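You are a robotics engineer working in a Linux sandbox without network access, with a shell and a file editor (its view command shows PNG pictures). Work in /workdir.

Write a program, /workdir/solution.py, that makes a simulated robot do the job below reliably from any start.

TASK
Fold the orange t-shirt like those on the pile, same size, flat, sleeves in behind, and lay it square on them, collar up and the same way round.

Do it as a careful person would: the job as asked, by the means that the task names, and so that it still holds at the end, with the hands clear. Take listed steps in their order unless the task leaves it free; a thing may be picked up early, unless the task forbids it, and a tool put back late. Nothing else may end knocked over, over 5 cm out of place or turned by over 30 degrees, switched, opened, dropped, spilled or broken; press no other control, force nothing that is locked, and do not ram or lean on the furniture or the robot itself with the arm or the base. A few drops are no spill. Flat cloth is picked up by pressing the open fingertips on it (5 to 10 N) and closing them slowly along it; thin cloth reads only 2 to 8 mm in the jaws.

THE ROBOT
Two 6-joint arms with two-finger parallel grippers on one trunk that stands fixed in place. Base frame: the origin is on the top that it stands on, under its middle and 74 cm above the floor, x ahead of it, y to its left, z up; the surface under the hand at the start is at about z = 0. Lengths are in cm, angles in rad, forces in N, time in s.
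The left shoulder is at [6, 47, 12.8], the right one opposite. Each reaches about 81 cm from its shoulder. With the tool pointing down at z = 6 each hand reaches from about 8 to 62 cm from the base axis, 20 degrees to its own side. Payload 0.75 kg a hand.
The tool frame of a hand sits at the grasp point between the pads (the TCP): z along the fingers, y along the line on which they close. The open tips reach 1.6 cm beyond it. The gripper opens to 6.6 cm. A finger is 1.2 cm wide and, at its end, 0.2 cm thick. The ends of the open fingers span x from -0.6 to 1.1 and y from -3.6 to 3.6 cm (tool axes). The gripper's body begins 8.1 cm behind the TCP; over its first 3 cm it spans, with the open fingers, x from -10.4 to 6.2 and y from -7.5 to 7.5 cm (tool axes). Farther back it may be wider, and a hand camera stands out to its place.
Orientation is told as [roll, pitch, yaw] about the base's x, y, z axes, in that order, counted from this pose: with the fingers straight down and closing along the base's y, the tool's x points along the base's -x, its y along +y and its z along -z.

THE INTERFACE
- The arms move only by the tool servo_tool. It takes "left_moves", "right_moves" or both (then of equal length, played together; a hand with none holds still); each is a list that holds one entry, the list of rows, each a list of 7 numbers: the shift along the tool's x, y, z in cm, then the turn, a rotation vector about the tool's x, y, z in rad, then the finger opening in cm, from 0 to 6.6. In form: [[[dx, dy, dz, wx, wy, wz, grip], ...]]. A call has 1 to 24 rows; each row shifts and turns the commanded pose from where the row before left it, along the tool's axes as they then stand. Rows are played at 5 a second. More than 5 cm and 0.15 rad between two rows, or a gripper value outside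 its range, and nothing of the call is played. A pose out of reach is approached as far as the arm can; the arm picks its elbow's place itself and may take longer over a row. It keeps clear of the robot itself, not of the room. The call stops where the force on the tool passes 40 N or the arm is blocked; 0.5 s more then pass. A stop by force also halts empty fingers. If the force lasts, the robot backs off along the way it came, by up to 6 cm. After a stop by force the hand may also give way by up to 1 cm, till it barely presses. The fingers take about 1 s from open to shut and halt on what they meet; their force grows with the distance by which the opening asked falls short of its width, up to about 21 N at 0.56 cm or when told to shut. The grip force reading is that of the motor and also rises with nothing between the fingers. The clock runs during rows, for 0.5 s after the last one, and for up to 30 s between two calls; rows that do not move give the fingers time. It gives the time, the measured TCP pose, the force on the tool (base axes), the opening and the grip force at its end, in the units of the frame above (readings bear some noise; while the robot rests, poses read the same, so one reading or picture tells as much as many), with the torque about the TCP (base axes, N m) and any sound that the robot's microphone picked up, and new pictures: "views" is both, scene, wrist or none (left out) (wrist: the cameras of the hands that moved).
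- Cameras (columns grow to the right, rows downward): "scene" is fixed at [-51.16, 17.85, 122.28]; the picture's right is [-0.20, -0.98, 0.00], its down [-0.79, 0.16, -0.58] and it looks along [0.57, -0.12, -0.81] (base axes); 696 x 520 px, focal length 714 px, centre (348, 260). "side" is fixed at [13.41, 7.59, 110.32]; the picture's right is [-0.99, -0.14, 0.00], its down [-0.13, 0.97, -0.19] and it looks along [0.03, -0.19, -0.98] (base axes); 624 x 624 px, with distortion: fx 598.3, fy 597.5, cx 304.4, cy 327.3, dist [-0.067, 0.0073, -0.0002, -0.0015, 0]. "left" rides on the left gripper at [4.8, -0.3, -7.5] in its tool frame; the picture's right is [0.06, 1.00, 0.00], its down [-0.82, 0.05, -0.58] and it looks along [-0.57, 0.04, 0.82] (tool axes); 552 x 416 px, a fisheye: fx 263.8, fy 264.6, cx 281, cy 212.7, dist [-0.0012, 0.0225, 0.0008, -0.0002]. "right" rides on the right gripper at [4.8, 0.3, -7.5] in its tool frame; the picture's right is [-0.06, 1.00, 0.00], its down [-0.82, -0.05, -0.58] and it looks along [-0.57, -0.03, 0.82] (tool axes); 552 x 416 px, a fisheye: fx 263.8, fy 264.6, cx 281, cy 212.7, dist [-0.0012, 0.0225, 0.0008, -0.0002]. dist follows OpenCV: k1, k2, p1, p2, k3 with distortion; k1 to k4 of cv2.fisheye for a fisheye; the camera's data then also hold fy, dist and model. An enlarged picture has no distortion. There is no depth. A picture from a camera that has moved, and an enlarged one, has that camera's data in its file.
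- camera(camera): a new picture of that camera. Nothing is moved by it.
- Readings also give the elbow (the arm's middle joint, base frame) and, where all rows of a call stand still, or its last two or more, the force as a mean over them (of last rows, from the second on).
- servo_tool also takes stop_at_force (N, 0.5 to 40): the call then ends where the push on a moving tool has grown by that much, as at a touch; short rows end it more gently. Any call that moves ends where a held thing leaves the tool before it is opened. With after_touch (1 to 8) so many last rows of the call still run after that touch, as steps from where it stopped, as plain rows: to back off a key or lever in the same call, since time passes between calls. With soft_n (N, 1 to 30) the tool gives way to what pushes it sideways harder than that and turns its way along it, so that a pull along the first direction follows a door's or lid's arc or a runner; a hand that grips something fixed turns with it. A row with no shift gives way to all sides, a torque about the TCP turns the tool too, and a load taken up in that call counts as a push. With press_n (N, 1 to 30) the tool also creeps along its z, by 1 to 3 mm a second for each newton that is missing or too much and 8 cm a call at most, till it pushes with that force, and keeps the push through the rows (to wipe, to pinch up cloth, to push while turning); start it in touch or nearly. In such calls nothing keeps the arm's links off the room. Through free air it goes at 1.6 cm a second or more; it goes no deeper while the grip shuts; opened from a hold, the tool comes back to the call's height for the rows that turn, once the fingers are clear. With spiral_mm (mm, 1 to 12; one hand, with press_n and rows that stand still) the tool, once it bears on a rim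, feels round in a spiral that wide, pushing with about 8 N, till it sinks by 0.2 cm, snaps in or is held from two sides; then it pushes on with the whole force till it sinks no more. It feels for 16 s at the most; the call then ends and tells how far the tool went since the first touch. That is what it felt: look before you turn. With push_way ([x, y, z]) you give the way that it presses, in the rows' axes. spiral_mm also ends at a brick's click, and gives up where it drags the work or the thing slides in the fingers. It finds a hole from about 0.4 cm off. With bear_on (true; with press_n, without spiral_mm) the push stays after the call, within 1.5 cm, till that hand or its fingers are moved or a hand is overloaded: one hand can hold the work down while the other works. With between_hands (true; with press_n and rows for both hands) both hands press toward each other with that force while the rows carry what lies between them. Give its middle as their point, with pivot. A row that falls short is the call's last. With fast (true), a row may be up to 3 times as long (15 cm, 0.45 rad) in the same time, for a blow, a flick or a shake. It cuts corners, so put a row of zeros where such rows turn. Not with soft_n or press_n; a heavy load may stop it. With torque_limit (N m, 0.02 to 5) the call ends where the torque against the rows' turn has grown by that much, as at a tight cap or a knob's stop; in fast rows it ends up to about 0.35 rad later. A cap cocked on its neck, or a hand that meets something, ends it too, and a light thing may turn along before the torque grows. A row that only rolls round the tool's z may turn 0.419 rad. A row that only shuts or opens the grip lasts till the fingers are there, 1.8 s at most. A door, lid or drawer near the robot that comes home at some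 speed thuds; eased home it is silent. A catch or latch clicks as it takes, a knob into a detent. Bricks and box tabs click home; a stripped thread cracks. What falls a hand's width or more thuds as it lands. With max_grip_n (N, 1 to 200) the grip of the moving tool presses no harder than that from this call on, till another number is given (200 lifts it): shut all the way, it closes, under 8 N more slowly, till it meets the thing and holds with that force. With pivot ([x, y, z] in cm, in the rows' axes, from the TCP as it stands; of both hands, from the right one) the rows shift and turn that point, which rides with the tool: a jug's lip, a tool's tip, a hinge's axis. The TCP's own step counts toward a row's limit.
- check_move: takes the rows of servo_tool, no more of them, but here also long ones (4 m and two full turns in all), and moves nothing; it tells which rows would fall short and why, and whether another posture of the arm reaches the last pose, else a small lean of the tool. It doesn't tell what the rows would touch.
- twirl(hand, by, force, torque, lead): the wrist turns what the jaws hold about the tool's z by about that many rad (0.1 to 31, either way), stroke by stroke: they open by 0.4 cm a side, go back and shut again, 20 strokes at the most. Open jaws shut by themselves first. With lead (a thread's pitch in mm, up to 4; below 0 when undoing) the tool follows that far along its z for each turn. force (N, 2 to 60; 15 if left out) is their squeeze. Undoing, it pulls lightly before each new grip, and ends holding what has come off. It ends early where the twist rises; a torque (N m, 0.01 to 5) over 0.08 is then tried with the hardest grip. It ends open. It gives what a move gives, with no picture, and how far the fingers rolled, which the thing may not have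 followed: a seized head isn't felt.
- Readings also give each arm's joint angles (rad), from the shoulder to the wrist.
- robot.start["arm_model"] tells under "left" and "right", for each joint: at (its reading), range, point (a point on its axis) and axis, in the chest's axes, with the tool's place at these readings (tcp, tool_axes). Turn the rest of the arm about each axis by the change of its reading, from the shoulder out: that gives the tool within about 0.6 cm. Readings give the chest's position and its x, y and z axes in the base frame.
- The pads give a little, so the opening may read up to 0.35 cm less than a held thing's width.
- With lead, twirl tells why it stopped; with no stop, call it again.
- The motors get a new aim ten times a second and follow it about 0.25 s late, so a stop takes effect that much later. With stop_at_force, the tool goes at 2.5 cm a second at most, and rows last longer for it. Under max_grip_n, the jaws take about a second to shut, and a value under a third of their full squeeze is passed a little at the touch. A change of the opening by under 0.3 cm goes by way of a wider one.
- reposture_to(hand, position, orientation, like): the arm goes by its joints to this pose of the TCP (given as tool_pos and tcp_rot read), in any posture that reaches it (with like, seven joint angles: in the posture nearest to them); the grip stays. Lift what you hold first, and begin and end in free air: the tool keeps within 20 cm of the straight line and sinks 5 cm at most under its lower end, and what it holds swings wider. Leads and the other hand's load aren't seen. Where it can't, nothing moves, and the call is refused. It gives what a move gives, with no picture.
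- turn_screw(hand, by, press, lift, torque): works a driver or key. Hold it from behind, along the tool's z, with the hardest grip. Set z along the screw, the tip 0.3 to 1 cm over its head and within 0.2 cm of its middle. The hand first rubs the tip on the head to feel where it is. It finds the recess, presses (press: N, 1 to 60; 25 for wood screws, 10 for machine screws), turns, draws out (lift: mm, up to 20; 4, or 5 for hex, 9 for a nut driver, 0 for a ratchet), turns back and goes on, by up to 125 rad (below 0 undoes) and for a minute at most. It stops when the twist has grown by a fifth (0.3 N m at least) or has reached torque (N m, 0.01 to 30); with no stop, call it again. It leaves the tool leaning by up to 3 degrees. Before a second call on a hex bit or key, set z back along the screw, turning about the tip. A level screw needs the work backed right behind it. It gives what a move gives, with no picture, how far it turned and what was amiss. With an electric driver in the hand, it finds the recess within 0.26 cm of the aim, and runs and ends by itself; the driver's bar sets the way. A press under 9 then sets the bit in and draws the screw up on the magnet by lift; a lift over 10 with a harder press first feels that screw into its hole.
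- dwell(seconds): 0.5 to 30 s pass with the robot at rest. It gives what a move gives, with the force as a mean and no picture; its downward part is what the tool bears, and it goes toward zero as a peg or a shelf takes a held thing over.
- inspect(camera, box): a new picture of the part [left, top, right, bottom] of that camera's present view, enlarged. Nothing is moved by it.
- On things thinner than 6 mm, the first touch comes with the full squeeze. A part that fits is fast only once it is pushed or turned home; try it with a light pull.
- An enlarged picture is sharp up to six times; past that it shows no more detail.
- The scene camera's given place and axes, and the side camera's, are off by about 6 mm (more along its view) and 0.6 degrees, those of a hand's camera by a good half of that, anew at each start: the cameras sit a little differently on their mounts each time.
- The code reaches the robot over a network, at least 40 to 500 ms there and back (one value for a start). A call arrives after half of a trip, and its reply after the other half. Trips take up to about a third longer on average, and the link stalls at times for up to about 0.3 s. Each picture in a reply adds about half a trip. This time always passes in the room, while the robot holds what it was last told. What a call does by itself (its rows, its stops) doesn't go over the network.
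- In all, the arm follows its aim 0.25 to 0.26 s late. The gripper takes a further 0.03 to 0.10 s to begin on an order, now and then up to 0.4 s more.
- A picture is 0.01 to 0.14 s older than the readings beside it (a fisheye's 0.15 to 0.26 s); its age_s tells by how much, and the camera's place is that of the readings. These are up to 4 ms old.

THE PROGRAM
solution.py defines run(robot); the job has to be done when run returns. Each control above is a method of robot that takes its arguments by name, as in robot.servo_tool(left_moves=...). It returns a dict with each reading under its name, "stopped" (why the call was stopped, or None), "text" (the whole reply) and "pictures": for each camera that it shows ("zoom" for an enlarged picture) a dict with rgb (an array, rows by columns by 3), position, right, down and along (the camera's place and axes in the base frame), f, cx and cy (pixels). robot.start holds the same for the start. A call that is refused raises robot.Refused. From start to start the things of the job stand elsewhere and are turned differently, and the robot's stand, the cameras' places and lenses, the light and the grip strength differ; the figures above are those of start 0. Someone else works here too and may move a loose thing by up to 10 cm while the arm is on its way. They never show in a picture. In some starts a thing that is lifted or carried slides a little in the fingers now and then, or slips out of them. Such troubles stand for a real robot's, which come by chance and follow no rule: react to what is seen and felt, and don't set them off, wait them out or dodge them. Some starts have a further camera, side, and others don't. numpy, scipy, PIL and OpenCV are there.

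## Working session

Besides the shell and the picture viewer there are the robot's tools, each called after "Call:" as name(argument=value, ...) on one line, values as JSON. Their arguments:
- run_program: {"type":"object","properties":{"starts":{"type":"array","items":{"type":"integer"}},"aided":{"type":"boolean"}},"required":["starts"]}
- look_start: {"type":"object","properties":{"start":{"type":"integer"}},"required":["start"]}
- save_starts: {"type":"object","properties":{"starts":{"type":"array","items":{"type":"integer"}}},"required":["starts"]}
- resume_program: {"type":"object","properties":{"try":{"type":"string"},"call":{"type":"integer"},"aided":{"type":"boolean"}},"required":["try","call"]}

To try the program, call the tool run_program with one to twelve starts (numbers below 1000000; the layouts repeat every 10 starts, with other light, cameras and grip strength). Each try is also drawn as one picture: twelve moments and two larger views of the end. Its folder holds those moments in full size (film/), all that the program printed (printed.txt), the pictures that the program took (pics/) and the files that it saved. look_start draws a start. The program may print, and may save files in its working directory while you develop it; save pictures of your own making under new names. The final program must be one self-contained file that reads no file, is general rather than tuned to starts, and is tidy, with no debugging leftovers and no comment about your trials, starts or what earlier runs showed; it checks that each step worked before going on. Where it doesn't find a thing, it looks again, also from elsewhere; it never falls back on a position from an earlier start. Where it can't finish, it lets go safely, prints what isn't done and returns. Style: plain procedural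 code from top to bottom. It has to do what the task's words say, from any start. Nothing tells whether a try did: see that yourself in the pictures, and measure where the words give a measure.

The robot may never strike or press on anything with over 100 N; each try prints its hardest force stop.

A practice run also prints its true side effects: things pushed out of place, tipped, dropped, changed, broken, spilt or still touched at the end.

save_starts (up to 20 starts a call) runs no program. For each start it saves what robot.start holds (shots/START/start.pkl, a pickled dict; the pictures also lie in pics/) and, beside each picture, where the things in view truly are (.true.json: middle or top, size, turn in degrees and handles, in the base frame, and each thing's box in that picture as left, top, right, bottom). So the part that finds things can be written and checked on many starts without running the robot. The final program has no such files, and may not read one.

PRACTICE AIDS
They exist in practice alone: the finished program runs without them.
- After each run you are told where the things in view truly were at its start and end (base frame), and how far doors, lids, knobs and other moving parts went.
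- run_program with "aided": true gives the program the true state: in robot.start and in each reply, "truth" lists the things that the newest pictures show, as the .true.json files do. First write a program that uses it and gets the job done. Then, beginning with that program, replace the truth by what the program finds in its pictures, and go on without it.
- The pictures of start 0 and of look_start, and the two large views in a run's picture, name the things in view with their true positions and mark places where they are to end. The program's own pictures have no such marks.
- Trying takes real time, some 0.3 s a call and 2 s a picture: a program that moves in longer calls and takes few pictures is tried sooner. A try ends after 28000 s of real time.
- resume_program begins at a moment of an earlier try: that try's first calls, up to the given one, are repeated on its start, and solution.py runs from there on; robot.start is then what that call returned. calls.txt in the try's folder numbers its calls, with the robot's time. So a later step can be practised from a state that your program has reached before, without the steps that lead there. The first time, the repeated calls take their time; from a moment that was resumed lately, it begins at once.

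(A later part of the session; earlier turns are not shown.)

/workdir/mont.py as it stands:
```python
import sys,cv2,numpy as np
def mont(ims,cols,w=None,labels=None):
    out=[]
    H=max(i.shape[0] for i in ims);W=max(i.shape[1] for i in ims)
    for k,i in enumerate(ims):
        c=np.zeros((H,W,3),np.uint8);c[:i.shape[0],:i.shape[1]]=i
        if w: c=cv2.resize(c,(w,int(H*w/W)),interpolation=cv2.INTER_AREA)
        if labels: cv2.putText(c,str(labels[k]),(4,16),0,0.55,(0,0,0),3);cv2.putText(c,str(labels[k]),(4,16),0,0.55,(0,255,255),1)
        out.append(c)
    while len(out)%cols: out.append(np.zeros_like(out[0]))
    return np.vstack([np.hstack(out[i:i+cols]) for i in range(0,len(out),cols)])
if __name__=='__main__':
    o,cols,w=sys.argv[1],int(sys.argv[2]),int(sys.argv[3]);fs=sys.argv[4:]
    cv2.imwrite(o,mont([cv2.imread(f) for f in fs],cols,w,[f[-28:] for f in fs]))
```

```bash
cd /workdir && cat src/f_hands.py dev/dbg.py
```

```text
# ---------------------------------------------------------------- looking

def yellow(view):
    r, g, b = channels(view)
    return (g > 1.45 * b + 4) & (r > g) & ~orange(view)


def look(name):
    reply = state["robot"].camera(camera="side")
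    keep(name, reply)  #dbg
    return shirt_in(top_view(reply["pictures"]["side"]))


def shirt_in(view):
    mask = largest_blob(orange(view) | yellow(view))
    return {"mask": mask, "print": mask & (cv2.morphologyEx(yellow(view).astype(np.uint8), cv2.MORPH_OPEN, disc(0.6)) > 0)}


def hand_view(hand, points):
    """What a hand's camera shows at points of the base frame, and where its fingers leave them in sight."""
    camera = state["reply"]["pictures"][hand]
    position, axes = measured_pose(hand)
    pixels = project(camera, points).astype(np.float32)
    view = cv2.remap(cv2.blur(camera["rgb"], (3, 3)), pixels[..., 0], pixels[..., 1], cv2.INTER_LINEAR)
    eye, rays = (camera["position"] - position) @ axes, (points - camera["position"]) @ axes
    at_tips = eye + rays * ((TIP - eye[2]) / np.maximum(rays[..., 2:], 1e-3))
    free = (at_tips[..., 0] > 1.0) | (np.abs(at_tips[..., 1]) < state["reply"][hand + "_finger_gap"] / 2 - 0.6)
    lit = cv2.erode((view.max(-1) > 30).astype(np.uint8), disc(0.4)) > 0
    return view, free & lit


def seen_shift(hand, mask, point, height):
    """How far the cloth under a hand lies from where the map has it."""
    near, far = (np.stack(np.meshgrid(*[np.arange(-n * PX, n * PX + 1) / PX] * 2, indexing="ij"), -1) for n in (10, 14))
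    view, free = hand_view(hand, np.dstack([point + state["shift"][hand] + near, np.full(near.shape[:2], height)]))
    weight = free * np.exp(-(near ** 2).sum(-1) / 60) / PX ** 2
    close = np.where(orange(view) | yellow(view), weight, -weight).astype(np.float32)
    mapped = cv2.remap(mask.astype(np.float32), to_map(point + far).astype(np.float32), None, cv2.INTER_LINEAR)
    mismatch = weight.sum() / 2 - cv2.matchTemplate(mapped - 0.5, close, cv2.TM_CCORR)
    shifts = -near[6 * PX:-6 * PX, 6 * PX:-6 * PX]
    best = np.unravel_index(np.argmin(mismatch + 0.25 * (shifts ** 2).sum(-1)), mismatch.shape)
    say("shift", hand, state["shift"][hand] + shifts[best], "mismatch", float(mismatch[best]), "of", float(weight.sum()))  #dbg
    return state["shift"][hand] + shifts[best], float(mismatch[best])


# ---------------------------------------------------------------- handling cloth

def ground(point, margin=3.0):
    pile = state["pile"]
    over = np.abs(within(point[:2], pile["frame"])) < np.array([pile["length"], pile["width"]]) / 2 + margin
    return PILE_TOP if over.all() else 0.0


def nearest_yaw(hand, point, yaw, period=180):
    return bearing(hand, point) + wrap(yaw - bearing(hand, point), period)


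def level_tilt(hand, point, yaw, tilt):
    """The least tilt that reaches a point of the table, if possible with both fingertips level."""
    ahead = nearest_yaw(hand, point, yaw)
    if abs(ahead - bearing(hand, point)) > 55:
        ahead = bearing(hand, point)
    return workable_tilt(hand, at(point + 1.5 * way(bearing(hand, point)), 0, yaw, tilt, 0), way(ahead))


def holds(hand):
    return state[hand][6] == 0 and state["reply"][hand + "_finger_gap"] > 0.08


def hover(spots, shirt, clear, height, tilts):
    """Bring hands over their spots (point, yaw) and tell where their own cameras see these points."""
    move({hand: [at(z=max(clear, state[hand][2])),
                 at(point + state["shift"][hand], clear, yaw, level_tilt(hand, point, yaw, tilts.get(hand, (0, 0))), OPEN), at(z=clear - 3.5), at()]
          for hand, (point, yaw) in spots.items()}, views="wrist")
    keep("hover", spots=spots, mask=shirt["mask"], shift=dict(state["shift"]))  #dbg
    for hand, (point, _) in spots.items():
        shift, mismatch = seen_shift(hand, shirt["mask"], point, height)
        if np.linalg.norm(shift) < 2.5:
            state["shift"][hand] = shift
    return {hand: point + state["shift"][hand] for hand, (point, _) in spots.items()}


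def pinch(spots, shirt, gap=4.0, clear=9.0, height=0.3, tilts={}):
    points = hover(spots, shirt, clear, height, tilts)
    for firmer in (0, 0.4):
        move({hand: [at(point - 0.3 * way(bearing(hand, point)), height + 2.2, grip=gap + 2 * firmer), at(z=height + 0.6), at(z=-0.2)]
              for hand, point in points.items()})
        depth = {hand: fingertip(hand)[2] - 0.25 - firmer - distance(point, SHOULDER[hand]) / 90 for hand, point in points.items()}
        move({hand: [at(z=depth[hand], grip=grip) for grip in np.linspace(gap + 2 * firmer, 0, 4)] for hand in points})
        points = {hand: point for hand, point in points.items() if not holds(hand)}
        if not points:
            return
    raise Setback("the fingers caught no cloth")


def let_go(ways):
    """Open the hands and draw each off the cloth along its way."""
    move({hand: [at(grip=3), at(state[hand][:2] + 1.0 * out, state[hand][2] + 1.5),
                 at(state[hand][:2] + 2.5 * out, state[hand][2] + 5), at(z=state[hand][2] + 9)] for hand, out in ways.items()})


def step_aside(hands=HANDS):
    rest = {"left": (27, 54), "right": (30, -36)}
    move({hand: [at(rest[hand], 26, bearing(hand, rest[hand]), (0, 0))] for hand in hands})


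def pair(middle, direction, span):
    """Where the two hands stand, side by side across a direction."""
    return {"left": middle + span / 2 * way(direction + 90), "right": middle - span / 2 * way(direction + 90)}


def stretch(middle, direction, span):
    """Part the hands until the cloth between them is taut; gives the span that keeps it so."""
    while span < 60:
        move({hand: [at(point)] for hand, point in pair(middle, direction, span).items()})
        lag = span - distance(fingertip("left"), fingertip("right"))
        if lag > 2.6:
            return span - 2 * lag + 3.5
        span += 4
    raise Setback("the cloth did not come taut")


def lay(ends, direction, length, travel, yaws, lag=0.0, tilt=0.0):
    """Lay hanging cloth out behind the hands, which travel in a direction to their ends."""
    track = [(travel, length + 5, 0), (travel, length + 2, 0), (travel - 5, length - 3, 0),
             (0.5 * travel + lag, 0.55 * length, 0), (3, 4.5, tilt), (0, 2, tilt)]
    move({hand: [at(end - back * way(direction), max(z, ground(end - back * way(direction), 5) + 2.3), yaws[hand], lean * way(direction))
                 for back, z, lean in track] for hand, end in ends.items()})
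    if not all(holds(hand) for hand in ends):
        raise Setback("the cloth slipped out of the fingers")


import os, pickle, time, traceback
T0=time.time(); COUNT=[0]
START=int(re.search(r"start(\d+)",os.getcwd()).group(1)) if "start" in os.getcwd() else 0
def say(*a):
    with open("log.txt","a") as f: print(*[np.round(x,1).tolist() if isinstance(x,(np.ndarray,float,np.floating)) else x for x in a],file=f)
def log(r,hands):
    extra=[l for l in r["text"].split("\n") if not l.startswith(("left_","right_","chest","clock","left joints","right joints","pictures"))]
    if extra: say("  TEXT",str(extra)[:300])
    for h in hands:
        say(f"  [{time.time()-T0:.0f}s {r['clock']}] {h[0]}",state[h],"err",np.array(r[h+'_tool_pos'])-state['commanded'][h][0],"F",r[h+'_ft_force'],"gap",r[h+'_finger_gap'])
def keep(name,reply=None,**kw):
    reply=reply or state["reply"]
    t=[x for x in reply.get("truth") or [] if x["name"].startswith("orange")]
    t=t[0] if t else None
    say(f"#{COUNT[0]:02d} {name}",*([t.get(k) for k in ("own_corners","neck","lies_open","top_z")] if t else []))
    pickle.dump(dict(kw,pictures=reply["pictures"],truth=t,reply={k:v for k,v in reply.items() if k not in("pictures","arm_model")}),open(f"s{COUNT[0]:02d}_{name}.pkl","wb")); COUNT[0]+=1
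def closeup(name,centre,r=22,camera="side"):
    cam=state["robot"].start["pictures"][camera];H,W=cam["rgb"].shape[:2]
    uv=project(cam,[[centre[0]+x,centre[1]+y,0] for x in (-r,r) for y in (-r,r)])
    keep(name,state["robot"].inspect(camera=camera,box=[int(x) for x in np.clip([*uv.min(0),*uv.max(0)],0,[W-1,H-1]*2)]))
```

```bash
cd /workdir && cat dev/e6.py tv.py raw.py
```

```text
def folding_places(pile, want_shift):
    frames = np.stack(np.meshgrid(np.arange(30, 40, 0.5), np.arange(10, 32, 0.5), np.arange(140, 166, 2.0)), -1).reshape(-1, 3)
    def spots(points):
        points = np.array(points, float)
        return frames[:, None, :2] + points[:, :1] * way(frames[:, 2]).T[:, None] + points[:, 1:] * way(frames[:, 2] + 90).T[:, None]
    def off_pile(points):
        return (np.abs(within(spots(points), pile["frame"])) - [pile["length"] / 2 + 1, pile["width"] / 2 + 1]).max(-1).min(-1)
    room = [2 * (spots([[-24, -7], HEM * MIRROR])[..., 0].max(-1) - 58), 8 - distance(spots([CUFF, SEAM]), (0, 0)).min(-1),
            15 - distance(spots([NECK, NECK * MIRROR, SEAM * MIRROR]), SHOULDER["left"]).min(-1)]
    laying = [1.5 * (1 - off_pile(np.linspace(SEAM, HEM, 12))), 1.5 * (2 - off_pile([CUFF, UNDER_CUFF])),
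              distance(spots([[-20, 14]]), SHOULDER["right"])[:, 0] - 66]
    halving = [distance(spots([[19, 7.5], [-21, 7.5]]), SHOULDER["right"]).max(-1) - 66,
               19 - distance(spots([[19, -7.5]]), SHOULDER["left"])[:, 0], 2.5 - off_pile(np.linspace([19, 9.5], [-21, 9.5], 12))]
    def best(lacks, tie):
        cost = (np.maximum(lacks, 0) ** 2).sum(0); i = np.argmin(cost + tie)
        say("place", frames[i], np.array(lacks)[:, i]); return frames[i], cost[i]
    both, cost = best(room + laying + halving, 0.01 * frames[:, 1])
    if cost < 4 and not want_shift: return both, both
    second, _ = best(room + halving, 0.02 * frames[:, 1] + 0.01 * np.abs(frames[:, 2] - 150))
    first, _ = best(room + laying, 0.02 * (distance(frames, second) - 8) ** 2 + 0.025 * (frames[:, 2] - second[2]) ** 2)
    return first, second

FRONT = np.array([46.0, 7.0])
OUT = {"left": np.array([0, 1.]), "right": np.array([0, -1.])}

def spread_front(span, length, taut):
    yaws = {"left": -55, "right": 55}
    move({hand: [at(z=16), at(point, length + 8, yaws[hand], (0, 0))] for hand, point in pair(FRONT, 0, span).items()})
    span = stretch(FRONT, 0, taut); say("span", span)
    lay(pair(np.array([56 - length, FRONT[1]]), 0, span - 2.5), 180, length, length - 2, yaws)

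def fold_over(ends, z, tilt=35, high=False):
    paths = {}
    for hand, end in ends.items():
        start = state[hand][:2].copy(); T = distance(start, end); u = unit(end - start)
        t0 = state[hand][4:6].copy(); t1 = t0 - (t0 @ u + tilt) * u
        if high: track = [(0.2 * T, 0.45 * T + 1, .2), (0.7 * T, 0.7 * T + 1.2, .5), (T + 1, 0.55 * T + 1, .8), (T + 0.6, z + 1.5, 1), (T, z, 1)]
        else: track = [(T / 2 * (1 - np.cos(a)), 0.5 + (z - 0.5) * a / np.pi + (0.38 * T + 0.8) * np.sin(a), a / np.pi) for a in np.linspace(0, np.pi, 7)[1:]]
        paths[hand] = [at(start + s * u, h, tilt=t0 + (t1 - t0) * k) for s, h, k in track]
    move(paths, step=4, views="wrist"); keep("over")
    say("held", [holds(h) for h in ends])
    let_go({hand: 1.2 * u for hand in ends})

def mirrored(hand, frame, axis, line):
    p = within(fingertip(hand)[:2] - state["shift"][hand], frame)
    say("pinched at", p)
    p[axis] = 2 * line - p[axis]
    return placed(p, frame) + state["shift"][hand]

def profile(mask, frame):
    xs = np.arange(-19, 16, 3.0)
    e = np.array([[side_edge(mask, frame, x, side) for x in xs] for side in (1, -1)])
    say("profile", e[0], e[1]); return xs, e

def job(robot):
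    n = START % 12
    SHIFT, HIGH, LAG, DEEP = n % 2 == 1, n % 3 != 0, 5 * (n // 2 % 2), n // 6
    say("variant SHIFT, HIGH, LAG, DEEP", SHIFT, HIGH, LAG, DEEP)
    take_over(robot); state["shift"] = {hand: np.zeros(2) for hand in HANDS}
    step_aside()
    reply = robot.camera(camera="side"); keep("start", reply)
    state["pile"] = pile = pile_in(top_view(reply["pictures"]["side"], 3.7))
    place, second = folding_places(pile, SHIFT); back = place[2] - 180; state["place"] = place; state["second"] = second
    shirt = shirt_in(top_view(reply["pictures"]["side"]))
    c = outline(shirt["mask"])
    p = c[np.argmax(distance(c, GRID[shirt["mask"]].mean(0)) + .1 * c[:, 0])]; d = inward(shirt["mask"], p); p = p + 2 * d
    pinch({"left": (p, nearest_yaw("left", p, angle_of(d)))}, shirt, gap=5, clear=12, height=1.0)
    state["shift"]["right"] = state["shift"]["left"]
    move({"left": [at([24, 15], 22), at([38, 12], 42), at([43, -6], 50, -50), at([45, 2], 43), at([46, 20], 18), at([46, 36], 3, -30, 30 * way(-15))]})
    shirt = look("dragged"); c = outline(shirt["mask"])
    p = c[np.argmax(distance(c, state["left"]))]; d = inward(shirt["mask"], p); p = p + 2 * d
    pinch({"right": (p, nearest_yaw("right", p, angle_of(d), 90))}, shirt)
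    spread_front(max(distance(p, state["left"]), 35), 25, 45)
    let_go({"right": OUT["right"]}); step_aside(["right"])
    shirt = look("diag"); c = outline(shirt["mask"])
    hem, misfit = fit_hem(shirt["mask"]); say("hem", misfit, hem)
    if misfit > 30 or abs(hem[2]) > 40:
        p = c[np.argmax(c @ [1, -.6])]; d = inward(shirt["mask"], p); p = p + 2.5 * d
        pinch({"right": (p, bearing("right", p))}, shirt)
        spread_front(36, 31, 43)
        let_go(OUT)
    else:
        let_go({"left": OUT["left"]})
    step_aside()
    shirt = look("rect")
    hem, misfit = fit_hem(shirt["mask"]); say("hem", misfit, hem)
    if abs(hem[2]) > 50: raise Setback("no hem")
    points = {}
    for hand, side in (("left", 1), ("right", -1)):
        y = side_edge(shirt["mask"], hem, -4, side) - 2 * side
        points[hand] = placed([top_edge(shirt["mask"], hem, y) - 1.0, y], hem)
    pinch({hand: (p, hem[2] + 90) for hand, p in points.items()}, shirt)
    span = distance(fingertip("left"), fingertip("right")) + 1; say("span", span)
    mid = (state["left"] + state["right"])[:2] / 2
    move({hand: [at(state[hand][:2] - 10 * way(hem[2]), 16), at(pair(mid - 14 * way(hem[2]), hem[2], span)[hand], 40)] for hand in HANDS})
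    lay(pair(placed([-20, 0], place), back, span), back, 41, 38, {hand: back + 90 for hand in HANDS}, LAG, 25)
    shifting = place is not second
    hands = ["left"] if shifting else HANDS
    let_go({hand: way(back) * -.3 for hand in hands}); step_aside(hands)
    shirt = look("hemlaid"); frame, misfit = fit_flat(shirt["mask"], place[2]); say("flat", frame, misfit)
    closeup("zflat", frame, 28)
    if misfit > 220: raise Setback("not flat")
    LINE = 10.0
    for part, side in (("sleeve", 1), ("hem", 1), ("sleeve", -1), ("hem", -1)):
        if part == "sleeve": x, inset = 7.5, 0.9
        else: x, inset = farthest(shirt["mask"], frame, (-1, side), lambda x, y: x < -8)[0] + 2.5, -0.1 + 0.8 * DEEP
        y = side_edge(shirt["mask"], frame, x, side); say(part, side, x, y)
        if abs(y) > 10.5:
            p = placed([x, y - side * inset], frame)
            pinch({"left": (p, frame[2] - 180)}, shirt)
            if shifting:
                shifting = False
                goal = {hand: placed(within(fingertip(hand)[:2], frame) + [0, 0.5], second) for hand in HANDS}
                turn = second[2] - frame[2]
                move({"left": [at(z=4), at(state["left"][:2] + way(frame[2] + 90), 7), at(goal["left"] - 2 * way(second[2] + 90), yaw=state["left"][3] + turn)],
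                      "right": [at(), at(state["right"][:2] + 2.5 * unit(goal["right"] - state["right"][:2])), at(goal["right"], yaw=state["right"][3] + turn)]}, step=2.5)
                let_go({"right": OUT["right"] * .5}); step_aside(["right"])
                shirt = look("shifted"); hem, misfit = fit_hem(shirt["mask"] & (within(GRID, second)[..., 0] < 2)); say("hem", hem, misfit)
                xs = np.arange(-16, -1.0, 2); far = [side_edge(shirt["mask"], second, k, -1) for k in xs]; k, b = np.polyfit(xs, far, 1)
                was = within(fingertip("left")[:2] - state["shift"]["left"], second)
                frame = np.array([*placed([0, b + HEM[1]], second), second[2] + np.degrees(k)]); say("frame", frame, "hand at", was)
                state["left"][:2] = placed([was[0], y - inset], frame) + state["shift"]["left"]
                end = placed([was[0], 2 * LINE - (y - inset)], frame) + state["shift"]["left"]
                fold_over({"left": end}, 1.8)
            else:
                fold_over({"left": mirrored("left", frame, 1, side * (LINE - 0.6 * (part == "hem")))}, 2.5 if (part, side) == ("sleeve", -1) else 1.8, 35, HIGH and part == "hem")
            step_aside(["left"])
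            shirt = look(part + str(side)); profile(shirt["mask"], frame)
    for _ in range(2):
        xs, e = profile(shirt["mask"], frame); over = np.abs(e[:, :8]); i, j = np.unravel_index(np.argmax(over), over.shape)
        if over[i, j] < 11: break
        side = 1 - 2 * i; x = max(xs[j], -17.5); y = side_edge(shirt["mask"], frame, x, side); say("fix", x, y)
        pinch({"left": (placed([x, y - side * 0.3], frame), frame[2] - 180)}, shirt, height=0.8)
        fold_over({"left": mirrored("left", frame, 1, side * 8.5)}, 1.8, 35, HIGH)
        step_aside(["left"]); shirt = look("fix")
    closeup("zstrip", frame, 24)
    xs, e = profile(shirt["mask"], frame); k, b = np.polyfit(xs, e.mean(0), 1)
    frame = np.array([*placed([0, b], frame), frame[2] + np.degrees(k)]); say("strip", frame)
    if np.ptp(e, axis=0).max() > 25: raise Setback("no strip")
    points = {}
    for hand, side in (("left", -1), ("right", 1)):
        y = farthest(shirt["mask"], frame, (0.5, 0.87 * side))[1] - 1.3 * side
        points[hand] = placed([top_edge(shirt["mask"], frame, y) - 0.8 - 0.7 * (n % 2), y], frame)
    top = farthest(shirt["mask"], frame, (1, 0))[0]
    yaw = frame[2] - 90 if distance(points["left"], SHOULDER["left"]) > 21 else bearing("left", points["left"]) + 145
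    pinch({"left": (points["left"], yaw), "right": (points["right"], frame[2] - 90)}, shirt, height=0.4, tilts={"right": 36 * way(frame[2] - 90)})
    fold_over({hand: mirrored(hand, frame, 0, top - 22 + 0.5) for hand in HANDS}, 2.5, 35)
    step_aside()
    shirt = look("half"); back = frame[2] - 180
    frame, length, width = box_around(shirt["mask"])
    if abs(wrap(frame[2] - back, 180)) > 45: length, width = width, length
    frame[2] = back + wrap(frame[2] - back, 90); say("half", frame, length, width)
    closeup("zhalf", frame, 17)
    along = length / 2 - 8
    points = {hand: placed([along, side_edge(shirt["mask"], frame, along, side) - 1.3 * side], frame) for hand, side in (("left", 1), ("right", -1))}
    pinch({hand: (p, frame[2]) for hand, p in points.items()}, shirt, gap=5.5, height=1.2, tilts=pair(0, frame[2], -20))
    held = {hand: within(fingertip(hand)[:2] - state["shift"][hand], frame) for hand in HANDS}; say("held at", *held.values())
    goal = pile["frame"]
    ins = {"left": way(goal[2] - 90), "right": way(goal[2] + 90)}
    move({h: [at(z=4), at(placed(held[h] - [5, 0], frame) + state["shift"][h], 18)] +
             [at(placed(held[h] - [b, 0], goal) + state["shift"][h], PILE_TOP + z, goal[2], 15 * ins[h]) for b, z in ((2, 18), (9, 17), (9, 13), (4, 7), (1, 3), (0, 1.3))] for h in HANDS}, step=3.5)
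    let_go({h: -ins[h] for h in HANDS})
    step_aside(); look("end"); closeup("zend", goal, 17)

def run(robot):
    try: job(robot)
    except Exception: say(traceback.format_exc())
import sys,glob,pickle,re
from mont import mont
for f in 'a_head c_vision'.split(): exec(open(f'/workdir/src/{f}.py').read())
def tview(cam,z,box,res):
    xs = box[1]-(np.arange(int((box[1]-box[0])*res))+.5)/res
    ys = box[3]-(np.arange(int((box[3]-box[2])*res))+.5)/res
    X, Y = np.meshgrid(xs, ys, indexing="ij")
    uv = project(cam, np.stack([X, Y, np.full_like(X, z)], -1)).astype(np.float32)
    return cv2.remap(cam["rgb"], uv[..., 0], uv[..., 1], cv2.INTER_CUBIC)
def show(f,box=(4,64,-18,52),res=8,cam=None):
    d=pickle.load(open(f,'rb'));P=d['pictures']
    c=P[cam] if cam in P else P.get('zoom') or P.get('side') or list(P.values())[0]
    im=tview(c,1.0,box,res)[...,::-1].copy()
    t=d.get('truth')
    px=lambda p:(int((box[3]-p[1])*res),int((box[1]-p[0])*res))
    for x in range(-10,70,10):
        for y in range(-60,90,10): cv2.drawMarker(im,px((x,y)),(0,0,0) if y else (0,0,255),0,3)
    if t:
        for p,n in zip(t['own_corners']+[t['neck']],['h0','h1','s2','s3','n']):
            cv2.circle(im,px(p),2,(255,0,255),-1);cv2.putText(im,n,px(p),0,.35,(255,255,255),1)
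    return im
if __name__=='__main__':
    cols=int(sys.argv[1]);res=float(sys.argv[2]);fs=[f for f in sys.argv[3:] if '*' not in f]
    import os; kw={'box':eval(os.environ['BOX'])} if 'BOX' in os.environ else {}
    cv2.imwrite(os.environ.get('OUT','v/a.png'),mont([show(f,res=res,**kw) for f in fs],cols,None,[f[14:-4] for f in fs]))
import sys,pickle,cv2,os
from mont import mont
cols,w=int(sys.argv[1]),int(sys.argv[2]);ims=[];L=[]
for f in sys.argv[3:]:
    if '*' in f: continue
    for k,c in pickle.load(open(f,'rb'))['pictures'].items(): ims.append(c['rgb'][...,::-1]);L.append(f[14:-4]+' '+k[0])
cv2.imwrite(os.environ.get('OUT','v/a.png'),mont(ims,cols,w,L))
```

```bash
cd /workdir && ls runs/010_start{4,8,9,22,23}/*.pkl | sed 's/runs\/010_//' | tr '\n' ' '; python raw.py 5 380 runs/010_start{4,8,9,22,23}/s*_zflat.pkl runs/010_start{4,8,9,22,23}/s*_zstrip.pkl runs/010_start{4,8,9,22,23}/s*_zhalf.pkl runs/010_start{4,8,9,22,23}/s*_zend.pkl
```

```text
start22/s00_start.pkl start22/s01_hover.pkl start22/s02_dragged.pkl start22/s03_hover.pkl start22/s04_diag.pkl start22/s05_hover.pkl start22/s06_rect.pkl start22/s07_hover.pkl start22/s08_hemlaid.pkl start22/s09_zflat.pkl start22/s10_hover.pkl start22/s11_over.pkl start22/s12_sleeve1.pkl start22/s13_hover.pkl start22/s14_over.pkl start22/s15_hem1.pkl start22/s16_hover.pkl start22/s17_over.pkl start22/s18_sleeve-1.pkl start22/s19_hover.pkl start22/s20_over.pkl start22/s21_hem-1.pkl start22/s22_zstrip.pkl start22/s23_hover.pkl start22/s24_over.pkl start22/s25_half.pkl start22/s26_zhalf.pkl start22/s27_hover.pkl start22/s28_end.pkl start22/s29_zend.pkl start23/s00_start.pkl start23/s01_hover.pkl start23/s02_dragged.pkl start23/s03_hover.pkl start23/s04_diag.pkl start23/s05_hover.pkl start23/s06_rect.pkl start23/s07_hover.pkl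 start23/s08_hemlaid.pkl start23/s09_zflat.pkl start23/s10_hover.pkl start23/s11_shifted.pkl start23/s12_over.pkl start23/s13_sleeve1.pkl start23/s14_hover.pkl start23/s15_over.pkl start23/s16_hem1.pkl start23/s17_hover.pkl start23/s18_over.pkl start23/s19_sleeve-1.pkl start23/s20_hover.pkl start23/s21_over.pkl start23/s22_hem-1.pkl start23/s23_hover.pkl start23/s24_over.pkl start23/s25_fix.pkl start23/s26_zstrip.pkl start23/s27_hover.pkl start23/s28_over.pkl start23/s29_half.pkl start23/s30_zhalf.pkl start23/s31_hover.pkl start23/s32_end.pkl start23/s33_zend.pkl start4/s00_start.pkl start4/s01_hover.pkl start4/s02_dragged.pkl start4/s03_hover.pkl start4/s04_diag.pkl start4/s05_hover.pkl start4/s06_rect.pkl start4/s07_hover.pkl start4/s08_hemlaid.pkl start4/s09_zflat.pkl start4/s10_hover.pkl start4/s11_over.pkl start4/s12_sleeve1.pkl start4/s13_hover.pkl start4/s14_over.pkl start4/s15_hem1.pkl start4/s16_hover.pkl start4/s17_over.pkl start4/s18_sleeve-1.pkl start4/s19_hover.pkl start4/s20_over.pkl start4/s21_hem-1.pkl start4/s22_hover.pkl start4/s23_over.pkl start4/s24_fix.pkl start4/s25_hover.pkl start4/s26_over.pkl start4/s27_fix.pkl start4/s28_zstrip.pkl start4/s29_hover.pkl start4/s30_over.pkl start4/s31_half.pkl start4/s32_zhalf.pkl start4/s33_hover.pkl start4/s34_end.pkl start4/s35_zend.pkl start8/s00_start.pkl start8/s01_hover.pkl start8/s02_dragged.pkl start8/s03_hover.pkl start8/s04_diag.pkl start8/s05_hover.pkl start8/s06_rect.pkl start8/s07_hover.pkl start8/s08_hemlaid.pkl start8/s09_zflat.pkl start8/s10_hover.pkl start8/s11_over.pkl start8/s12_sleeve1.pkl start8/s13_hover.pkl start8/s14_over.pkl start8/s15_hem1.pkl start8/s16_hover.pkl start8/s17_over.pkl start8/s18_sleeve-1.pkl start8/s19_hover.pkl start8/s20_over.pkl start8/s21_hem-1.pkl start8/s22_zstrip.pkl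 start8/s23_hover.pkl start8/s24_over.pkl start8/s25_half.pkl start8/s26_zhalf.pkl start8/s27_hover.pkl start8/s28_end.pkl start8/s29_zend.pkl start9/s00_start.pkl start9/s01_hover.pkl start9/s02_dragged.pkl start9/s03_hover.pkl start9/s04_diag.pkl start9/s05_hover.pkl start9/s06_rect.pkl start9/s07_hover.pkl start9/s08_hemlaid.pkl start9/s09_zflat.pkl start9/s10_hover.pkl start9/s11_shifted.pkl start9/s12_over.pkl start9/s13_sleeve1.pkl start9/s14_hover.pkl start9/s15_over.pkl start9/s16_hem1.pkl start9/s17_hover.pkl start9/s18_over.pkl start9/s19_sleeve-1.pkl start9/s20_hover.pkl start9/s21_over.pkl start9/s22_hem-1.pkl start9/s23_zstrip.pkl start9/s24_hover.pkl start9/s25_over.pkl start9/s26_half.pkl start9/s27_zhalf.pkl start9/s28_hover.pkl start9/s29_end.pkl start9/s30_zend.pkl 
```

View /workdir/v/a.png

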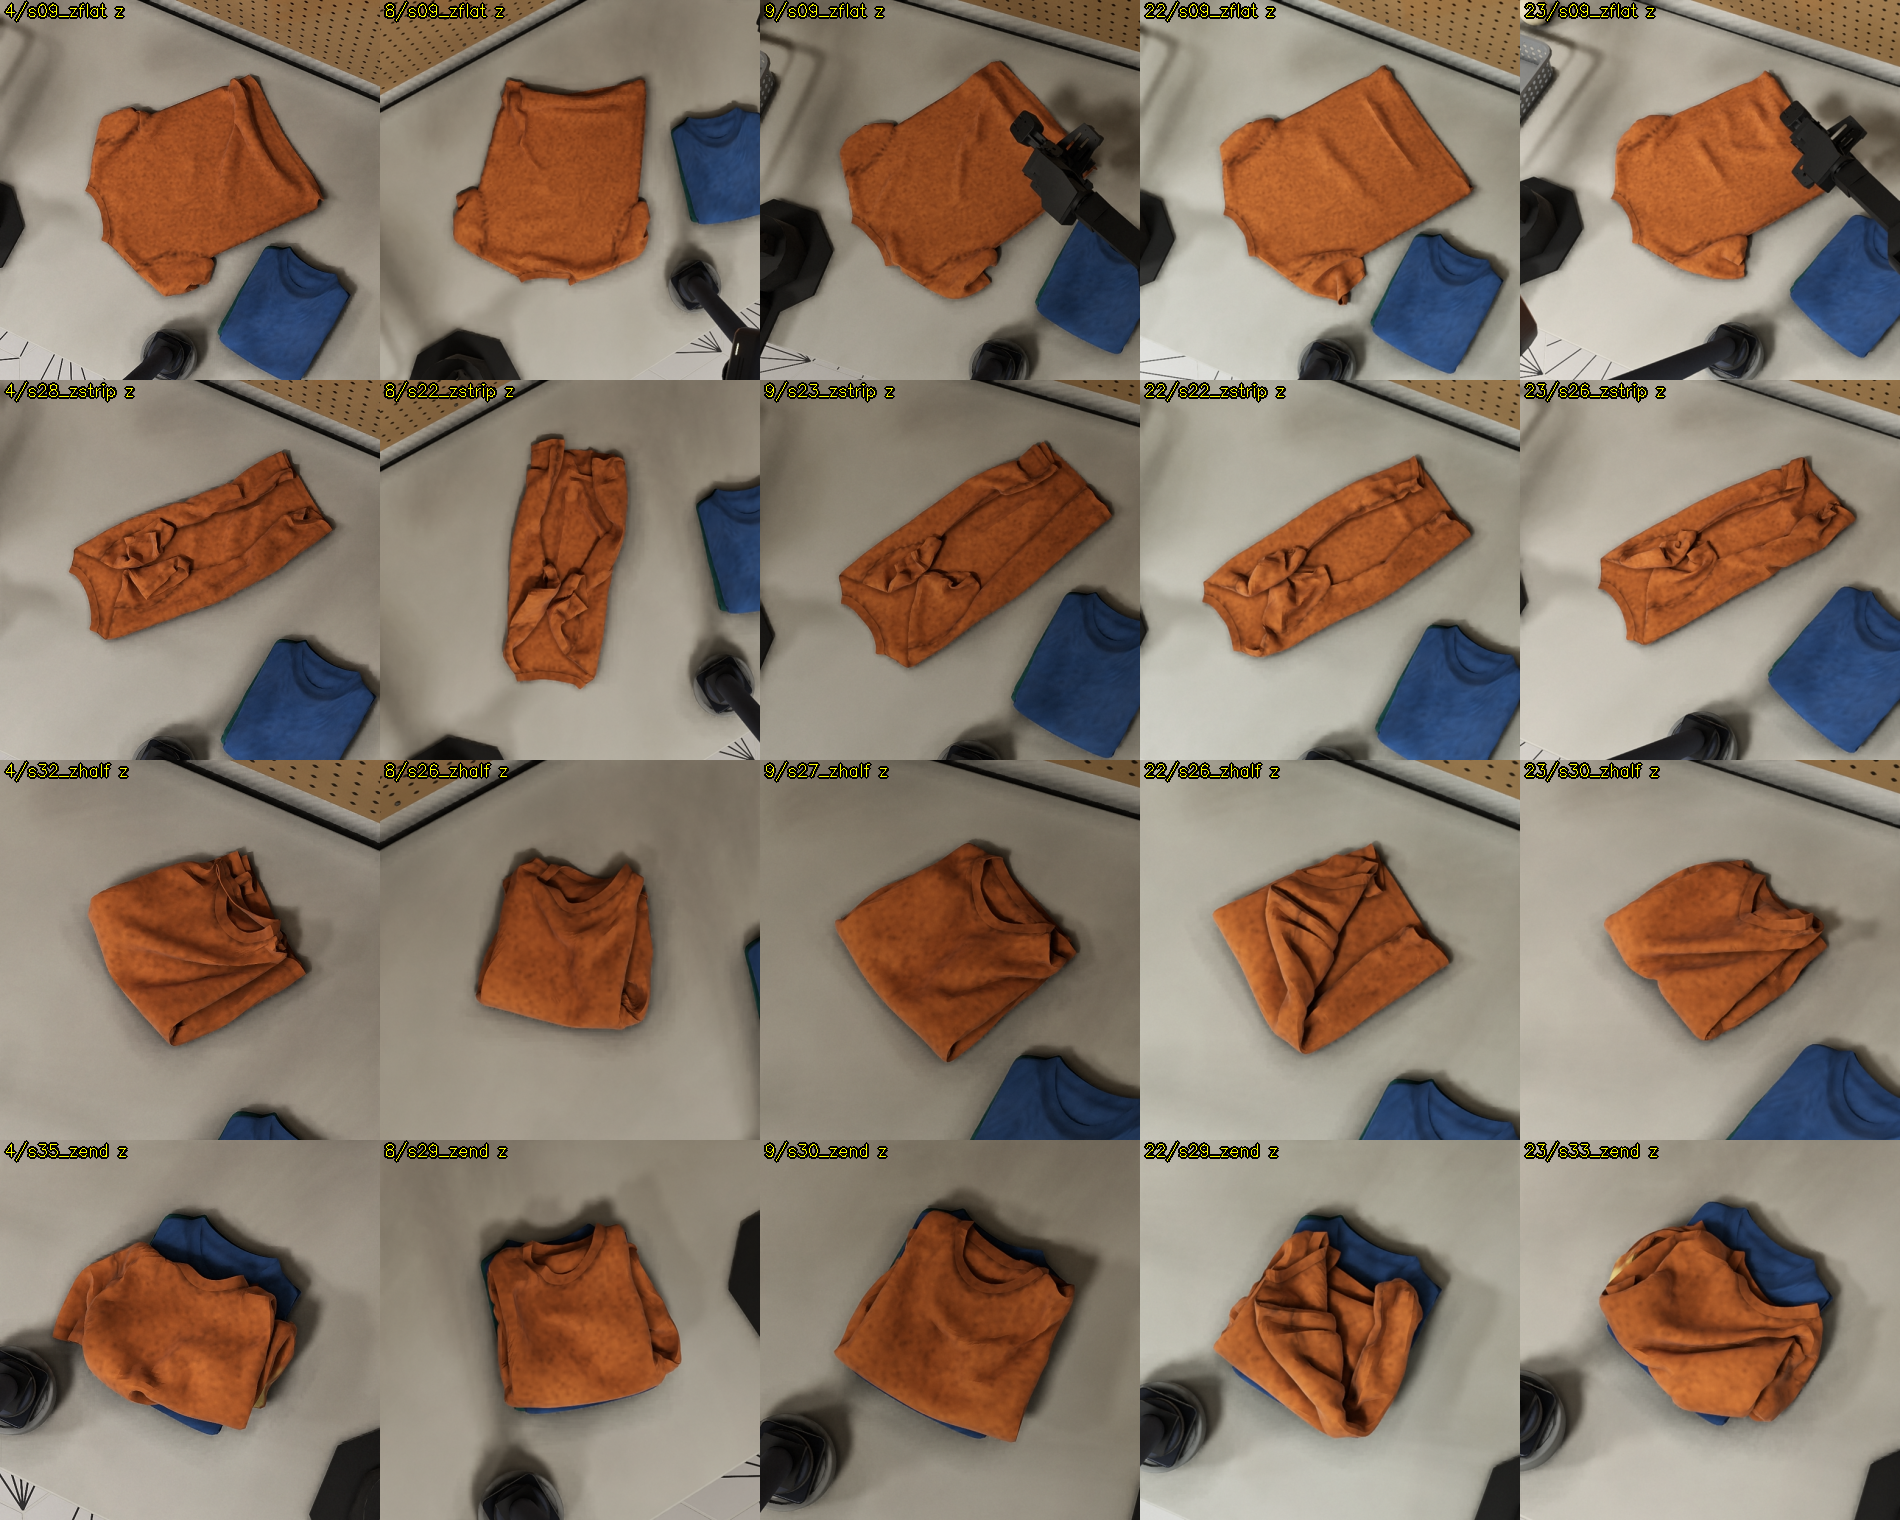

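```bash
cd /workdir && python - <<'E'
import pickle,glob
for s in (8,9,4):
  for n in ('half','end'):
    f=glob.glob(f'runs/010_start{s}/s*_{n}.pkl')[0]
    d=pickle.load(open(f,'rb'))
    print(s,n,d['truth'])
d=pickle.load(open('runs/010_start9/s29_end.pkl','rb'))
for t in d['reply']['truth']:
    if 'orange' not in t['name'] and 'shirt' in t['name']: print(t)
E
for s in 4 8 9 22 23; do echo == $s; grep -E "^(profile|strip|half|held|pinched|fix|sleeve|hem |flat|frame)" runs/010_start$s/log.txt | cut -c1-210 | tail -n +3; done
```

```text
8 half {'name': 'orange t-shirt', 'centre': [39.5, 6.4, 1.8], 'corners': [[27.6, 3.0, 1.2], [42.4, -6.0, 2.7], [51.8, 8.8, 0.3], [40.3, 18.5, 1.6]], 'top_z': 4.9, 'own_corners': [[50.4, 3.6, 1.0], [43.7, 0.2, 1.8], [35.6, 4.4, 1.5], [39.3, 14.7, 1.5]], 'lies_open': 0.25, 'neck': [46.5, -0.7, 0.6]}
8 end {'name': 'orange t-shirt', 'centre': [15.3, -17.1, 5.7], 'corners': [[5.2, -25.3, 5.6], [23.2, -28.1, 6.6], [27.6, -13.1, 6.2], [11.9, -5.2, 5.1]], 'top_z': 9.2, 'own_corners': [[26.3, -15.1, 4.9], [21.4, -22.6, 5.6], [11.4, -21.1, 5.3], [12.7, -8.5, 5.8]], 'lies_open': 0.27, 'neck': [24.9, -21.3, 4.3]}
9 half {'name': 'orange t-shirt', 'centre': [41.1, 5.8, 1.4], 'corners': [[28.2, 2.0, 1.2], [44.9, -7.8, 0.6], [53.7, 8.1, 1.2], [40.0, 19.3, 0.9]], 'top_z': 3.9, 'own_corners': [[49.8, 3.6, 0.9], [47.9, -2.7, 1.4], [39.7, 1.7, 0.7], [43.7, 13.2, 0.9]], 'lies_open': 0.28, 'neck': [49.7, 0.2, 0.9]}
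9 end {'name': 'orange t-shirt', 'centre': [18.7, -13.1, 5.6], 'corners': [[9.3, -22.2, 5.1], [26.4, -23.6, 4.9], [30.2, -6.5, 5.4], [12.3, -1.2, 4.9]], 'top_z': 9.2, 'own_corners': [[27.4, -10.6, 5.1], [28.1, -18.4, 4.9], [18.9, -17.1, 4.6], [18.2, -4.7, 5.1]], 'lies_open': 0.27, 'neck': [28.4, -15.0, 4.5]}
4 half {'name': 'orange t-shirt', 'centre': [42.5, 5.9, 1.6], 'corners': [[30.7, 2.5, 1.8], [45.0, -8.2, 1.2], [55.6, 5.0, 0.5], [40.8, 17.7, 1.5]], 'top_z': 5.5, 'own_corners': [[53.1, 2.3, 1.3], [45.5, -3.4, 1.3], [41.5, 4.1, 0.5], [41.1, 12.9, 2.0]], 'lies_open': 0.27, 'neck': [48.7, 2.1, 2.9]}
4 end {'name': 'orange t-shirt', 'centre': [13.1, -16.5, 5.7], 'corners': [[7.7, -1.3, 0.4], [7.1, -25.8, 7.7], [20.4, -26.3, 4.2], [16.9, -1.8, 1.9]], 'top_z': 9.5, 'own_corners': [[23.0, -20.8, 4.5], [19.5, -24.0, 5.2], [12.5, -18.5, 6.4], [9.2, -1.7, 0.1]], 'lies_open': 0.27, 'neck': [20.9, -14.2, 4.4]}
{'name': 'shirt basket', 'centre': [25.4, 72.0, 3.8], 'size': [31.0, 23.5, 7.5], 'yaw': 0.0, 'tilt': 0, 'foot_top_z': [0.0, 7.5]}
{'name': 'folded blue t-shirt', 'centre': [20.3, -12.7, 3.1], 'size': [18.9, 22.9, 2.1], 'yaw': -100.0, 'tilt': 0, 'foot_top_z': [2.1, 4.2]}
{'name': 'folded teal t-shirt', 'centre': [21.3, -12.9, 1.0], 'size': [18.9, 22.9, 2.1], 'yaw': -103.0, 'tilt': 0, 'foot_top_z': [-0.2, 2.2]}
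== 4
flat [33.8, 10.8, 140.4] 92.7
sleeve 1 7.5 19.8
pinched at [6.9, 18.5]
held [True]
profile [15.1, 13.6, 12.6, 11.9, 10.8, 9.9, 9.0, 9.1, 8.8, 8.5, 8.2, 7.9] [-15.3, -16.0, -15.4, -15.6, -15.7, -15.8, -15.9, -16.6, -19.2, -19.6, -19.6, -17.1]
hem 1 -16.9 14.0
pinched at [-17.5, 13.0]
held [True]
profile [8.0, 8.6, 9.0, 9.3, 9.4, 9.3, 9.6, 9.4, 8.9, 8.7, 8.2, 7.9] [-14.8, -15.5, -15.3, -15.5, -15.6, -15.7, -15.9, -16.6, -19.2, -19.6, -19.6, -17.1]
sleeve -1 7.5 -19.5
pinched at [7.2, -18.1]
held [True]
profile [8.0, 8.6, 8.9, 9.1, 9.2, 9.2, 9.4, 9.1, 8.7, 8.2, 7.8, 7.4] [-14.9, -15.5, -14.9, -13.9, -12.0, -11.3, -10.9, -10.7, -10.4, -10.5, -10.6, -10.4]
hem -1 -18.0 -15.0
pinched at [-18.2, -14.7]
held [True]
profile [7.8, 8.2, 8.7, 9.1, 9.1, 9.1, 9.3, 9.1, 8.7, 8.2, 7.8, 7.4] [-9.5, -9.9, -10.5, -10.8, -11.2, -11.5, -11.3, -11.1, -10.8, -10.8, -10.7, -10.4]
profile [7.8, 8.2, 8.7, 9.1, 9.1, 9.1, 9.3, 9.1, 8.7, 8.2, 7.8, 7.4] [-9.5, -9.9, -10.5, -10.8, -11.2, -11.5, -11.3, -11.1, -10.8, -10.8, -10.7, -10.4]
fix -4.0 -11.5
pinched at [-4.3, -10.3]
held [True]
profile [7.1, 7.4, 8.0, 8.2, 8.3, 8.3, 8.5, 8.2, 7.9, 7.7, 7.2, 6.8] [-10.9, -11.2, -11.4, -11.1, -10.9, -10.7, -10.3, -10.9, -11.2, -11.4, -11.4, -11.1]
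fix -13.0 -11.4
pinched at [-13.6, -10.2]
held [True]
profile [6.1, 6.6, 7.4, 7.7, 7.9, 8.1, 8.2, 8.0, 7.7, 7.5, 7.1, 6.8] [-11.5, -11.2, -10.7, -10.3, -10.4, -10.5, -10.9, -11.2, -11.3, -11.6, -11.4, -11.1]
strip [34.9, 12.2, 140.5]
pinched at [16.1, -7.7]
pinched at [17.7, 5.3]
held [True, True]
half [43.9, 5.2, -39.6] 21.0 21.3
held at [2.8, 9.5] [2.5, -7.9]
== 8
flat [32.3, 12.5, 143.7] 145.3
sleeve 1 7.5 18.4
pinched at [6.8, 17.1]
held [True]
profile [15.0, 15.0, 13.9, 12.5, 11.5, 10.2, 8.8, 7.8, 7.6, 7.6, 7.8, 8.0] [-13.9, -14.2, -14.1, -14.6, -14.8, -15.0, -15.1, -15.4, -19.7, -19.4, -19.6, -19.0]
hem 1 -15.9 14.9
pinched at [-16.2, 14.2]
held [True]
profile [8.1, 9.2, 9.8, 10.0, 10.0, 9.9, 9.2, 8.2, 7.9, 7.9, 8.0, 8.1] [-12.9, -13.4, -13.6, -14.0, -14.4, -14.8, -15.0, -15.4, -19.7, -19.3, -19.5, -18.9]
sleeve -1 7.5 -19.4
pinched at [7.1, -18.2]
held [True]
profile [8.1, 9.2, 9.8, 10.0, 9.9, 9.8, 9.0, 8.1, 7.7, 7.6, 7.6, 7.5] [-14.1, -14.0, -13.7, -12.6, -10.6, -10.4, -10.0, -9.6, -9.3, -8.9, -8.8, -8.9]
hem -1 -16.6 -14.0
pinched at [-17.0, -12.9]
held [True]
profile [7.5, 8.2, 8.8, 9.0, 9.1, 9.0, 8.4, 7.7, 7.5, 7.5, 7.4, 7.4] [-9.2, -9.1, -9.2, -9.6, -9.9, -10.2, -10.1, -9.9, -9.6, -9.3, -9.0, -8.7]
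profile [7.5, 8.2, 8.8, 9.0, 9.1, 9.0, 8.4, 7.7, 7.5, 7.5, 7.4, 7.4] [-9.2, -9.1, -9.2, -9.6, -9.9, -10.2, -10.1, -9.9, -9.6, -9.3, -9.0, -8.7]
profile [7.5, 8.2, 8.8, 9.0, 9.1, 9.0, 8.4, 7.7, 7.5, 7.5, 7.4, 7.4] [-9.2, -9.1, -9.2, -9.6, -9.9, -10.2, -10.1, -9.9, -9.6, -9.3, -9.0, -8.7]
strip [32.8, 13.0, 142.9]
pinched at [17.5, -6.2]
pinched at [19.1, 5.8]
held [True, True]
half [41.0, 6.4, -35.7] 20.8 20.6
held at [2.6, 6.0] [2.7, -8.3]
== 9
flat [31.2, 19.4, 146.7] 203.1
sleeve 1 7.5 20.0
hem [50.1, -1.4, -36.0] 5.6
frame [31.6, 13.2, 141.9] hand at [6.7, 16.8]
held [True]
profile [13.9, 13.6, 13.0, 12.7, 12.3, 12.0, 11.8, 11.6, 11.5, 11.5, 11.4, 11.3] [-15.3, -15.3, -15.4, -15.4, -15.4, -15.4, -15.4, -16.6, -18.8, -19.5, -19.3, -17.9]
hem 1 -20.9 14.7
pinched at [-21.5, 13.2]
held [True]
profile [9.2, 9.7, 10.0, 10.3, 10.5, 10.6, 10.7, 10.8, 11.1, 11.6, 11.8, 11.8] [-14.9, -14.9, -14.8, -14.9, -15.0, -15.0, -14.9, -17.2, -18.9, -19.2, -18.9, -16.6]
sleeve -1 7.5 -19.2
pinched at [6.8, -17.7]
held [True]
profile [9.1, 9.4, 9.6, 9.8, 10.0, 10.1, 10.1, 10.2, 10.5, 10.9, 11.1, 11.0] [-16.1, -15.4, -14.1, -12.9, -10.9, -10.1, -9.8, -9.6, -9.5, -9.4, -9.3, -8.9]
hem -1 -18.5 -16.1
pinched at [-19.0, -14.8]
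held [True]
profile [8.9, 9.1, 9.6, 10.1, 10.6, 10.7, 10.7, 10.7, 10.8, 11.1, 11.1, 11.0] [-9.4, -9.5, -10.2, -10.6, -10.6, -10.3, -10.1, -9.9, -9.7, -9.5, -9.3, -8.9]
profile [8.9, 9.1, 9.6, 10.1, 10.6, 10.7, 10.7, 10.7, 10.8, 11.1, 11.1, 11.0] [-9.4, -9.5, -10.2, -10.6, -10.6, -10.3, -10.1, -9.9, -9.7, -9.5, -9.3, -8.9]
profile [8.9, 9.1, 9.6, 10.1, 10.6, 10.7, 10.7, 10.7, 10.8, 11.1, 11.1, 11.0] [-9.4, -9.5, -10.2, -10.6, -10.6, -10.3, -10.1, -9.9, -9.7, -9.5, -9.3, -8.9]
strip [31.3, 12.9, 144.3]
pinched at [14.7, -8.4]
pinched at [14.3, 7.4]
held [True, True]
half [42.0, 5.3, -33.7] 21.1 21.3
held at [2.9, 7.1] [3.1, -8.3]
== 22
flat [33.1, 12.3, 143.4] 56.6
sleeve 1 7.5 19.9
pinched at [6.5, 18.6]
held [True]
profile [15.2, 15.3, 14.0, 12.2, 10.5, 9.9, 9.2, 8.8, 8.5, 8.4, 8.5, 8.6] [-15.7, -15.3, -15.7, -15.8, -15.8, -15.8, -15.8, -16.0, -18.0, -18.7, -18.9, -18.5]
hem 1 -16.0 15.3
pinched at [-17.0, 13.7]
held [True]
profile [8.0, 8.7, 9.1, 9.5, 9.8, 9.9, 9.9, 9.5, 9.1, 8.9, 8.8, 8.7] [-15.6, -15.3, -15.7, -15.8, -15.8, -15.9, -16.0, -16.1, -18.0, -18.7, -18.9, -18.4]
sleeve -1 7.5 -18.7
pinched at [7.0, -17.1]
held [True]
profile [8.0, 8.5, 8.8, 9.1, 9.5, 9.6, 9.6, 9.2, 8.9, 8.9, 8.7, 8.7] [-14.2, -15.6, -13.9, -12.6, -11.4, -9.7, -9.6, -9.4, -9.3, -9.3, -9.3, -9.4]
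hem -1 -15.0 -15.1
pinched at [-15.4, -13.9]
held [True]
profile [8.2, 8.5, 8.9, 9.1, 9.4, 9.5, 9.6, 9.2, 8.9, 8.9, 8.7, 8.7] [-9.3, -9.7, -9.9, -10.4, -10.4, -10.5, -10.3, -10.0, -9.8, -9.6, -9.4, -9.3]
profile [8.2, 8.5, 8.9, 9.1, 9.4, 9.5, 9.6, 9.2, 8.9, 8.9, 8.7, 8.7] [-9.3, -9.7, -9.9, -10.4, -10.4, -10.5, -10.3, -10.0, -9.8, -9.6, -9.4, -9.3]
profile [8.2, 8.5, 8.9, 9.1, 9.4, 9.5, 9.6, 9.2, 8.9, 8.9, 8.7, 8.7] [-9.3, -9.7, -9.9, -10.4, -10.4, -10.5, -10.3, -10.0, -9.8, -9.6, -9.4, -9.3]
strip [33.3, 12.6, 143.9]
pinched at [18.6, -6.4]
pinched at [18.4, 5.5]
held [True, False]
half [41.4, 6.1, -39.8] 22.2 20.5
held at [3.0, 7.5] [2.4, -7.6]
== 23
flat [32.0, 18.0, 143.9] 212.7
sleeve 1 7.5 22.1
hem [48.5, -0.8, -28.0] 10.2
frame [30.8, 11.4, 143.8] hand at [7.0, 18.8]
held [True]
profile [14.8, 14.8, 12.6, 10.5, 9.1, 8.7, 8.8, 8.8, 8.9, 9.0, 9.2, 9.3] [-15.9, -15.5, -15.5, -15.5, -15.5, -15.4, -15.4, -15.5, -18.0, -19.5, -19.4, -17.5]
hem 1 -16.4 15.1
pinched at [-17.2, 13.6]
held [True]
profile [7.2, 8.3, 8.5, 8.6, 8.5, 9.0, 9.0, 8.9, 9.1, 9.1, 9.2, 9.3] [-16.0, -15.6, -15.6, -15.6, -15.5, -15.4, -15.4, -15.5, -18.0, -19.5, -19.4, -17.5]
sleeve -1 7.5 -19.4
pinched at [6.7, -18.0]
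held [True]
profile [7.1, 8.3, 8.5, 8.5, 8.2, 8.8, 8.7, 8.8, 8.9, 8.9, 8.9, 8.9] [-15.0, -16.3, -13.7, -11.6, -11.0, -10.7, -10.3, -9.9, -9.7, -9.6, -9.4, -9.2]
hem -1 -14.9 -15.2
pinched at [-15.2, -13.7]
held [True]
profile [7.3, 8.3, 8.4, 8.4, 8.2, 8.7, 8.7, 8.8, 8.9, 8.9, 8.9, 8.9] [-10.7, -11.1, -10.9, -10.9, -10.8, -10.7, -10.5, -10.2, -10.0, -9.8, -9.5, -9.2]
profile [7.3, 8.3, 8.4, 8.4, 8.2, 8.7, 8.7, 8.8, 8.9, 8.9, 8.9, 8.9] [-10.7, -11.1, -10.9, -10.9, -10.8, -10.7, -10.5, -10.2, -10.0, -9.8, -9.5, -9.2]
fix -16.0 -11.1
pinched at [-16.4, -9.9]
held [True]
profile [8.0, 8.8, 8.9, 8.7, 8.5, 8.9, 8.7, 8.7, 8.8, 8.8, 8.8, 8.7] [-8.7, -8.9, -9.2, -9.5, -9.8, -10.0, -10.1, -10.0, -9.9, -9.9, -9.8, -9.5]
profile [8.0, 8.8, 8.9, 8.7, 8.5, 8.9, 8.7, 8.7, 8.8, 8.8, 8.8, 8.7] [-8.7, -8.9, -9.2, -9.5, -9.8, -10.0, -10.1, -10.0, -9.9, -9.9, -9.8, -9.5]
strip [31.1, 11.8, 143.3]
pinched at [16.4, -7.1]
pinched at [17.3, 7.1]
held [True, True]
half [41.0, 4.8, -25.2] 20.4 21.1
held at [2.1, 7.4] [1.7, -8.8]
```

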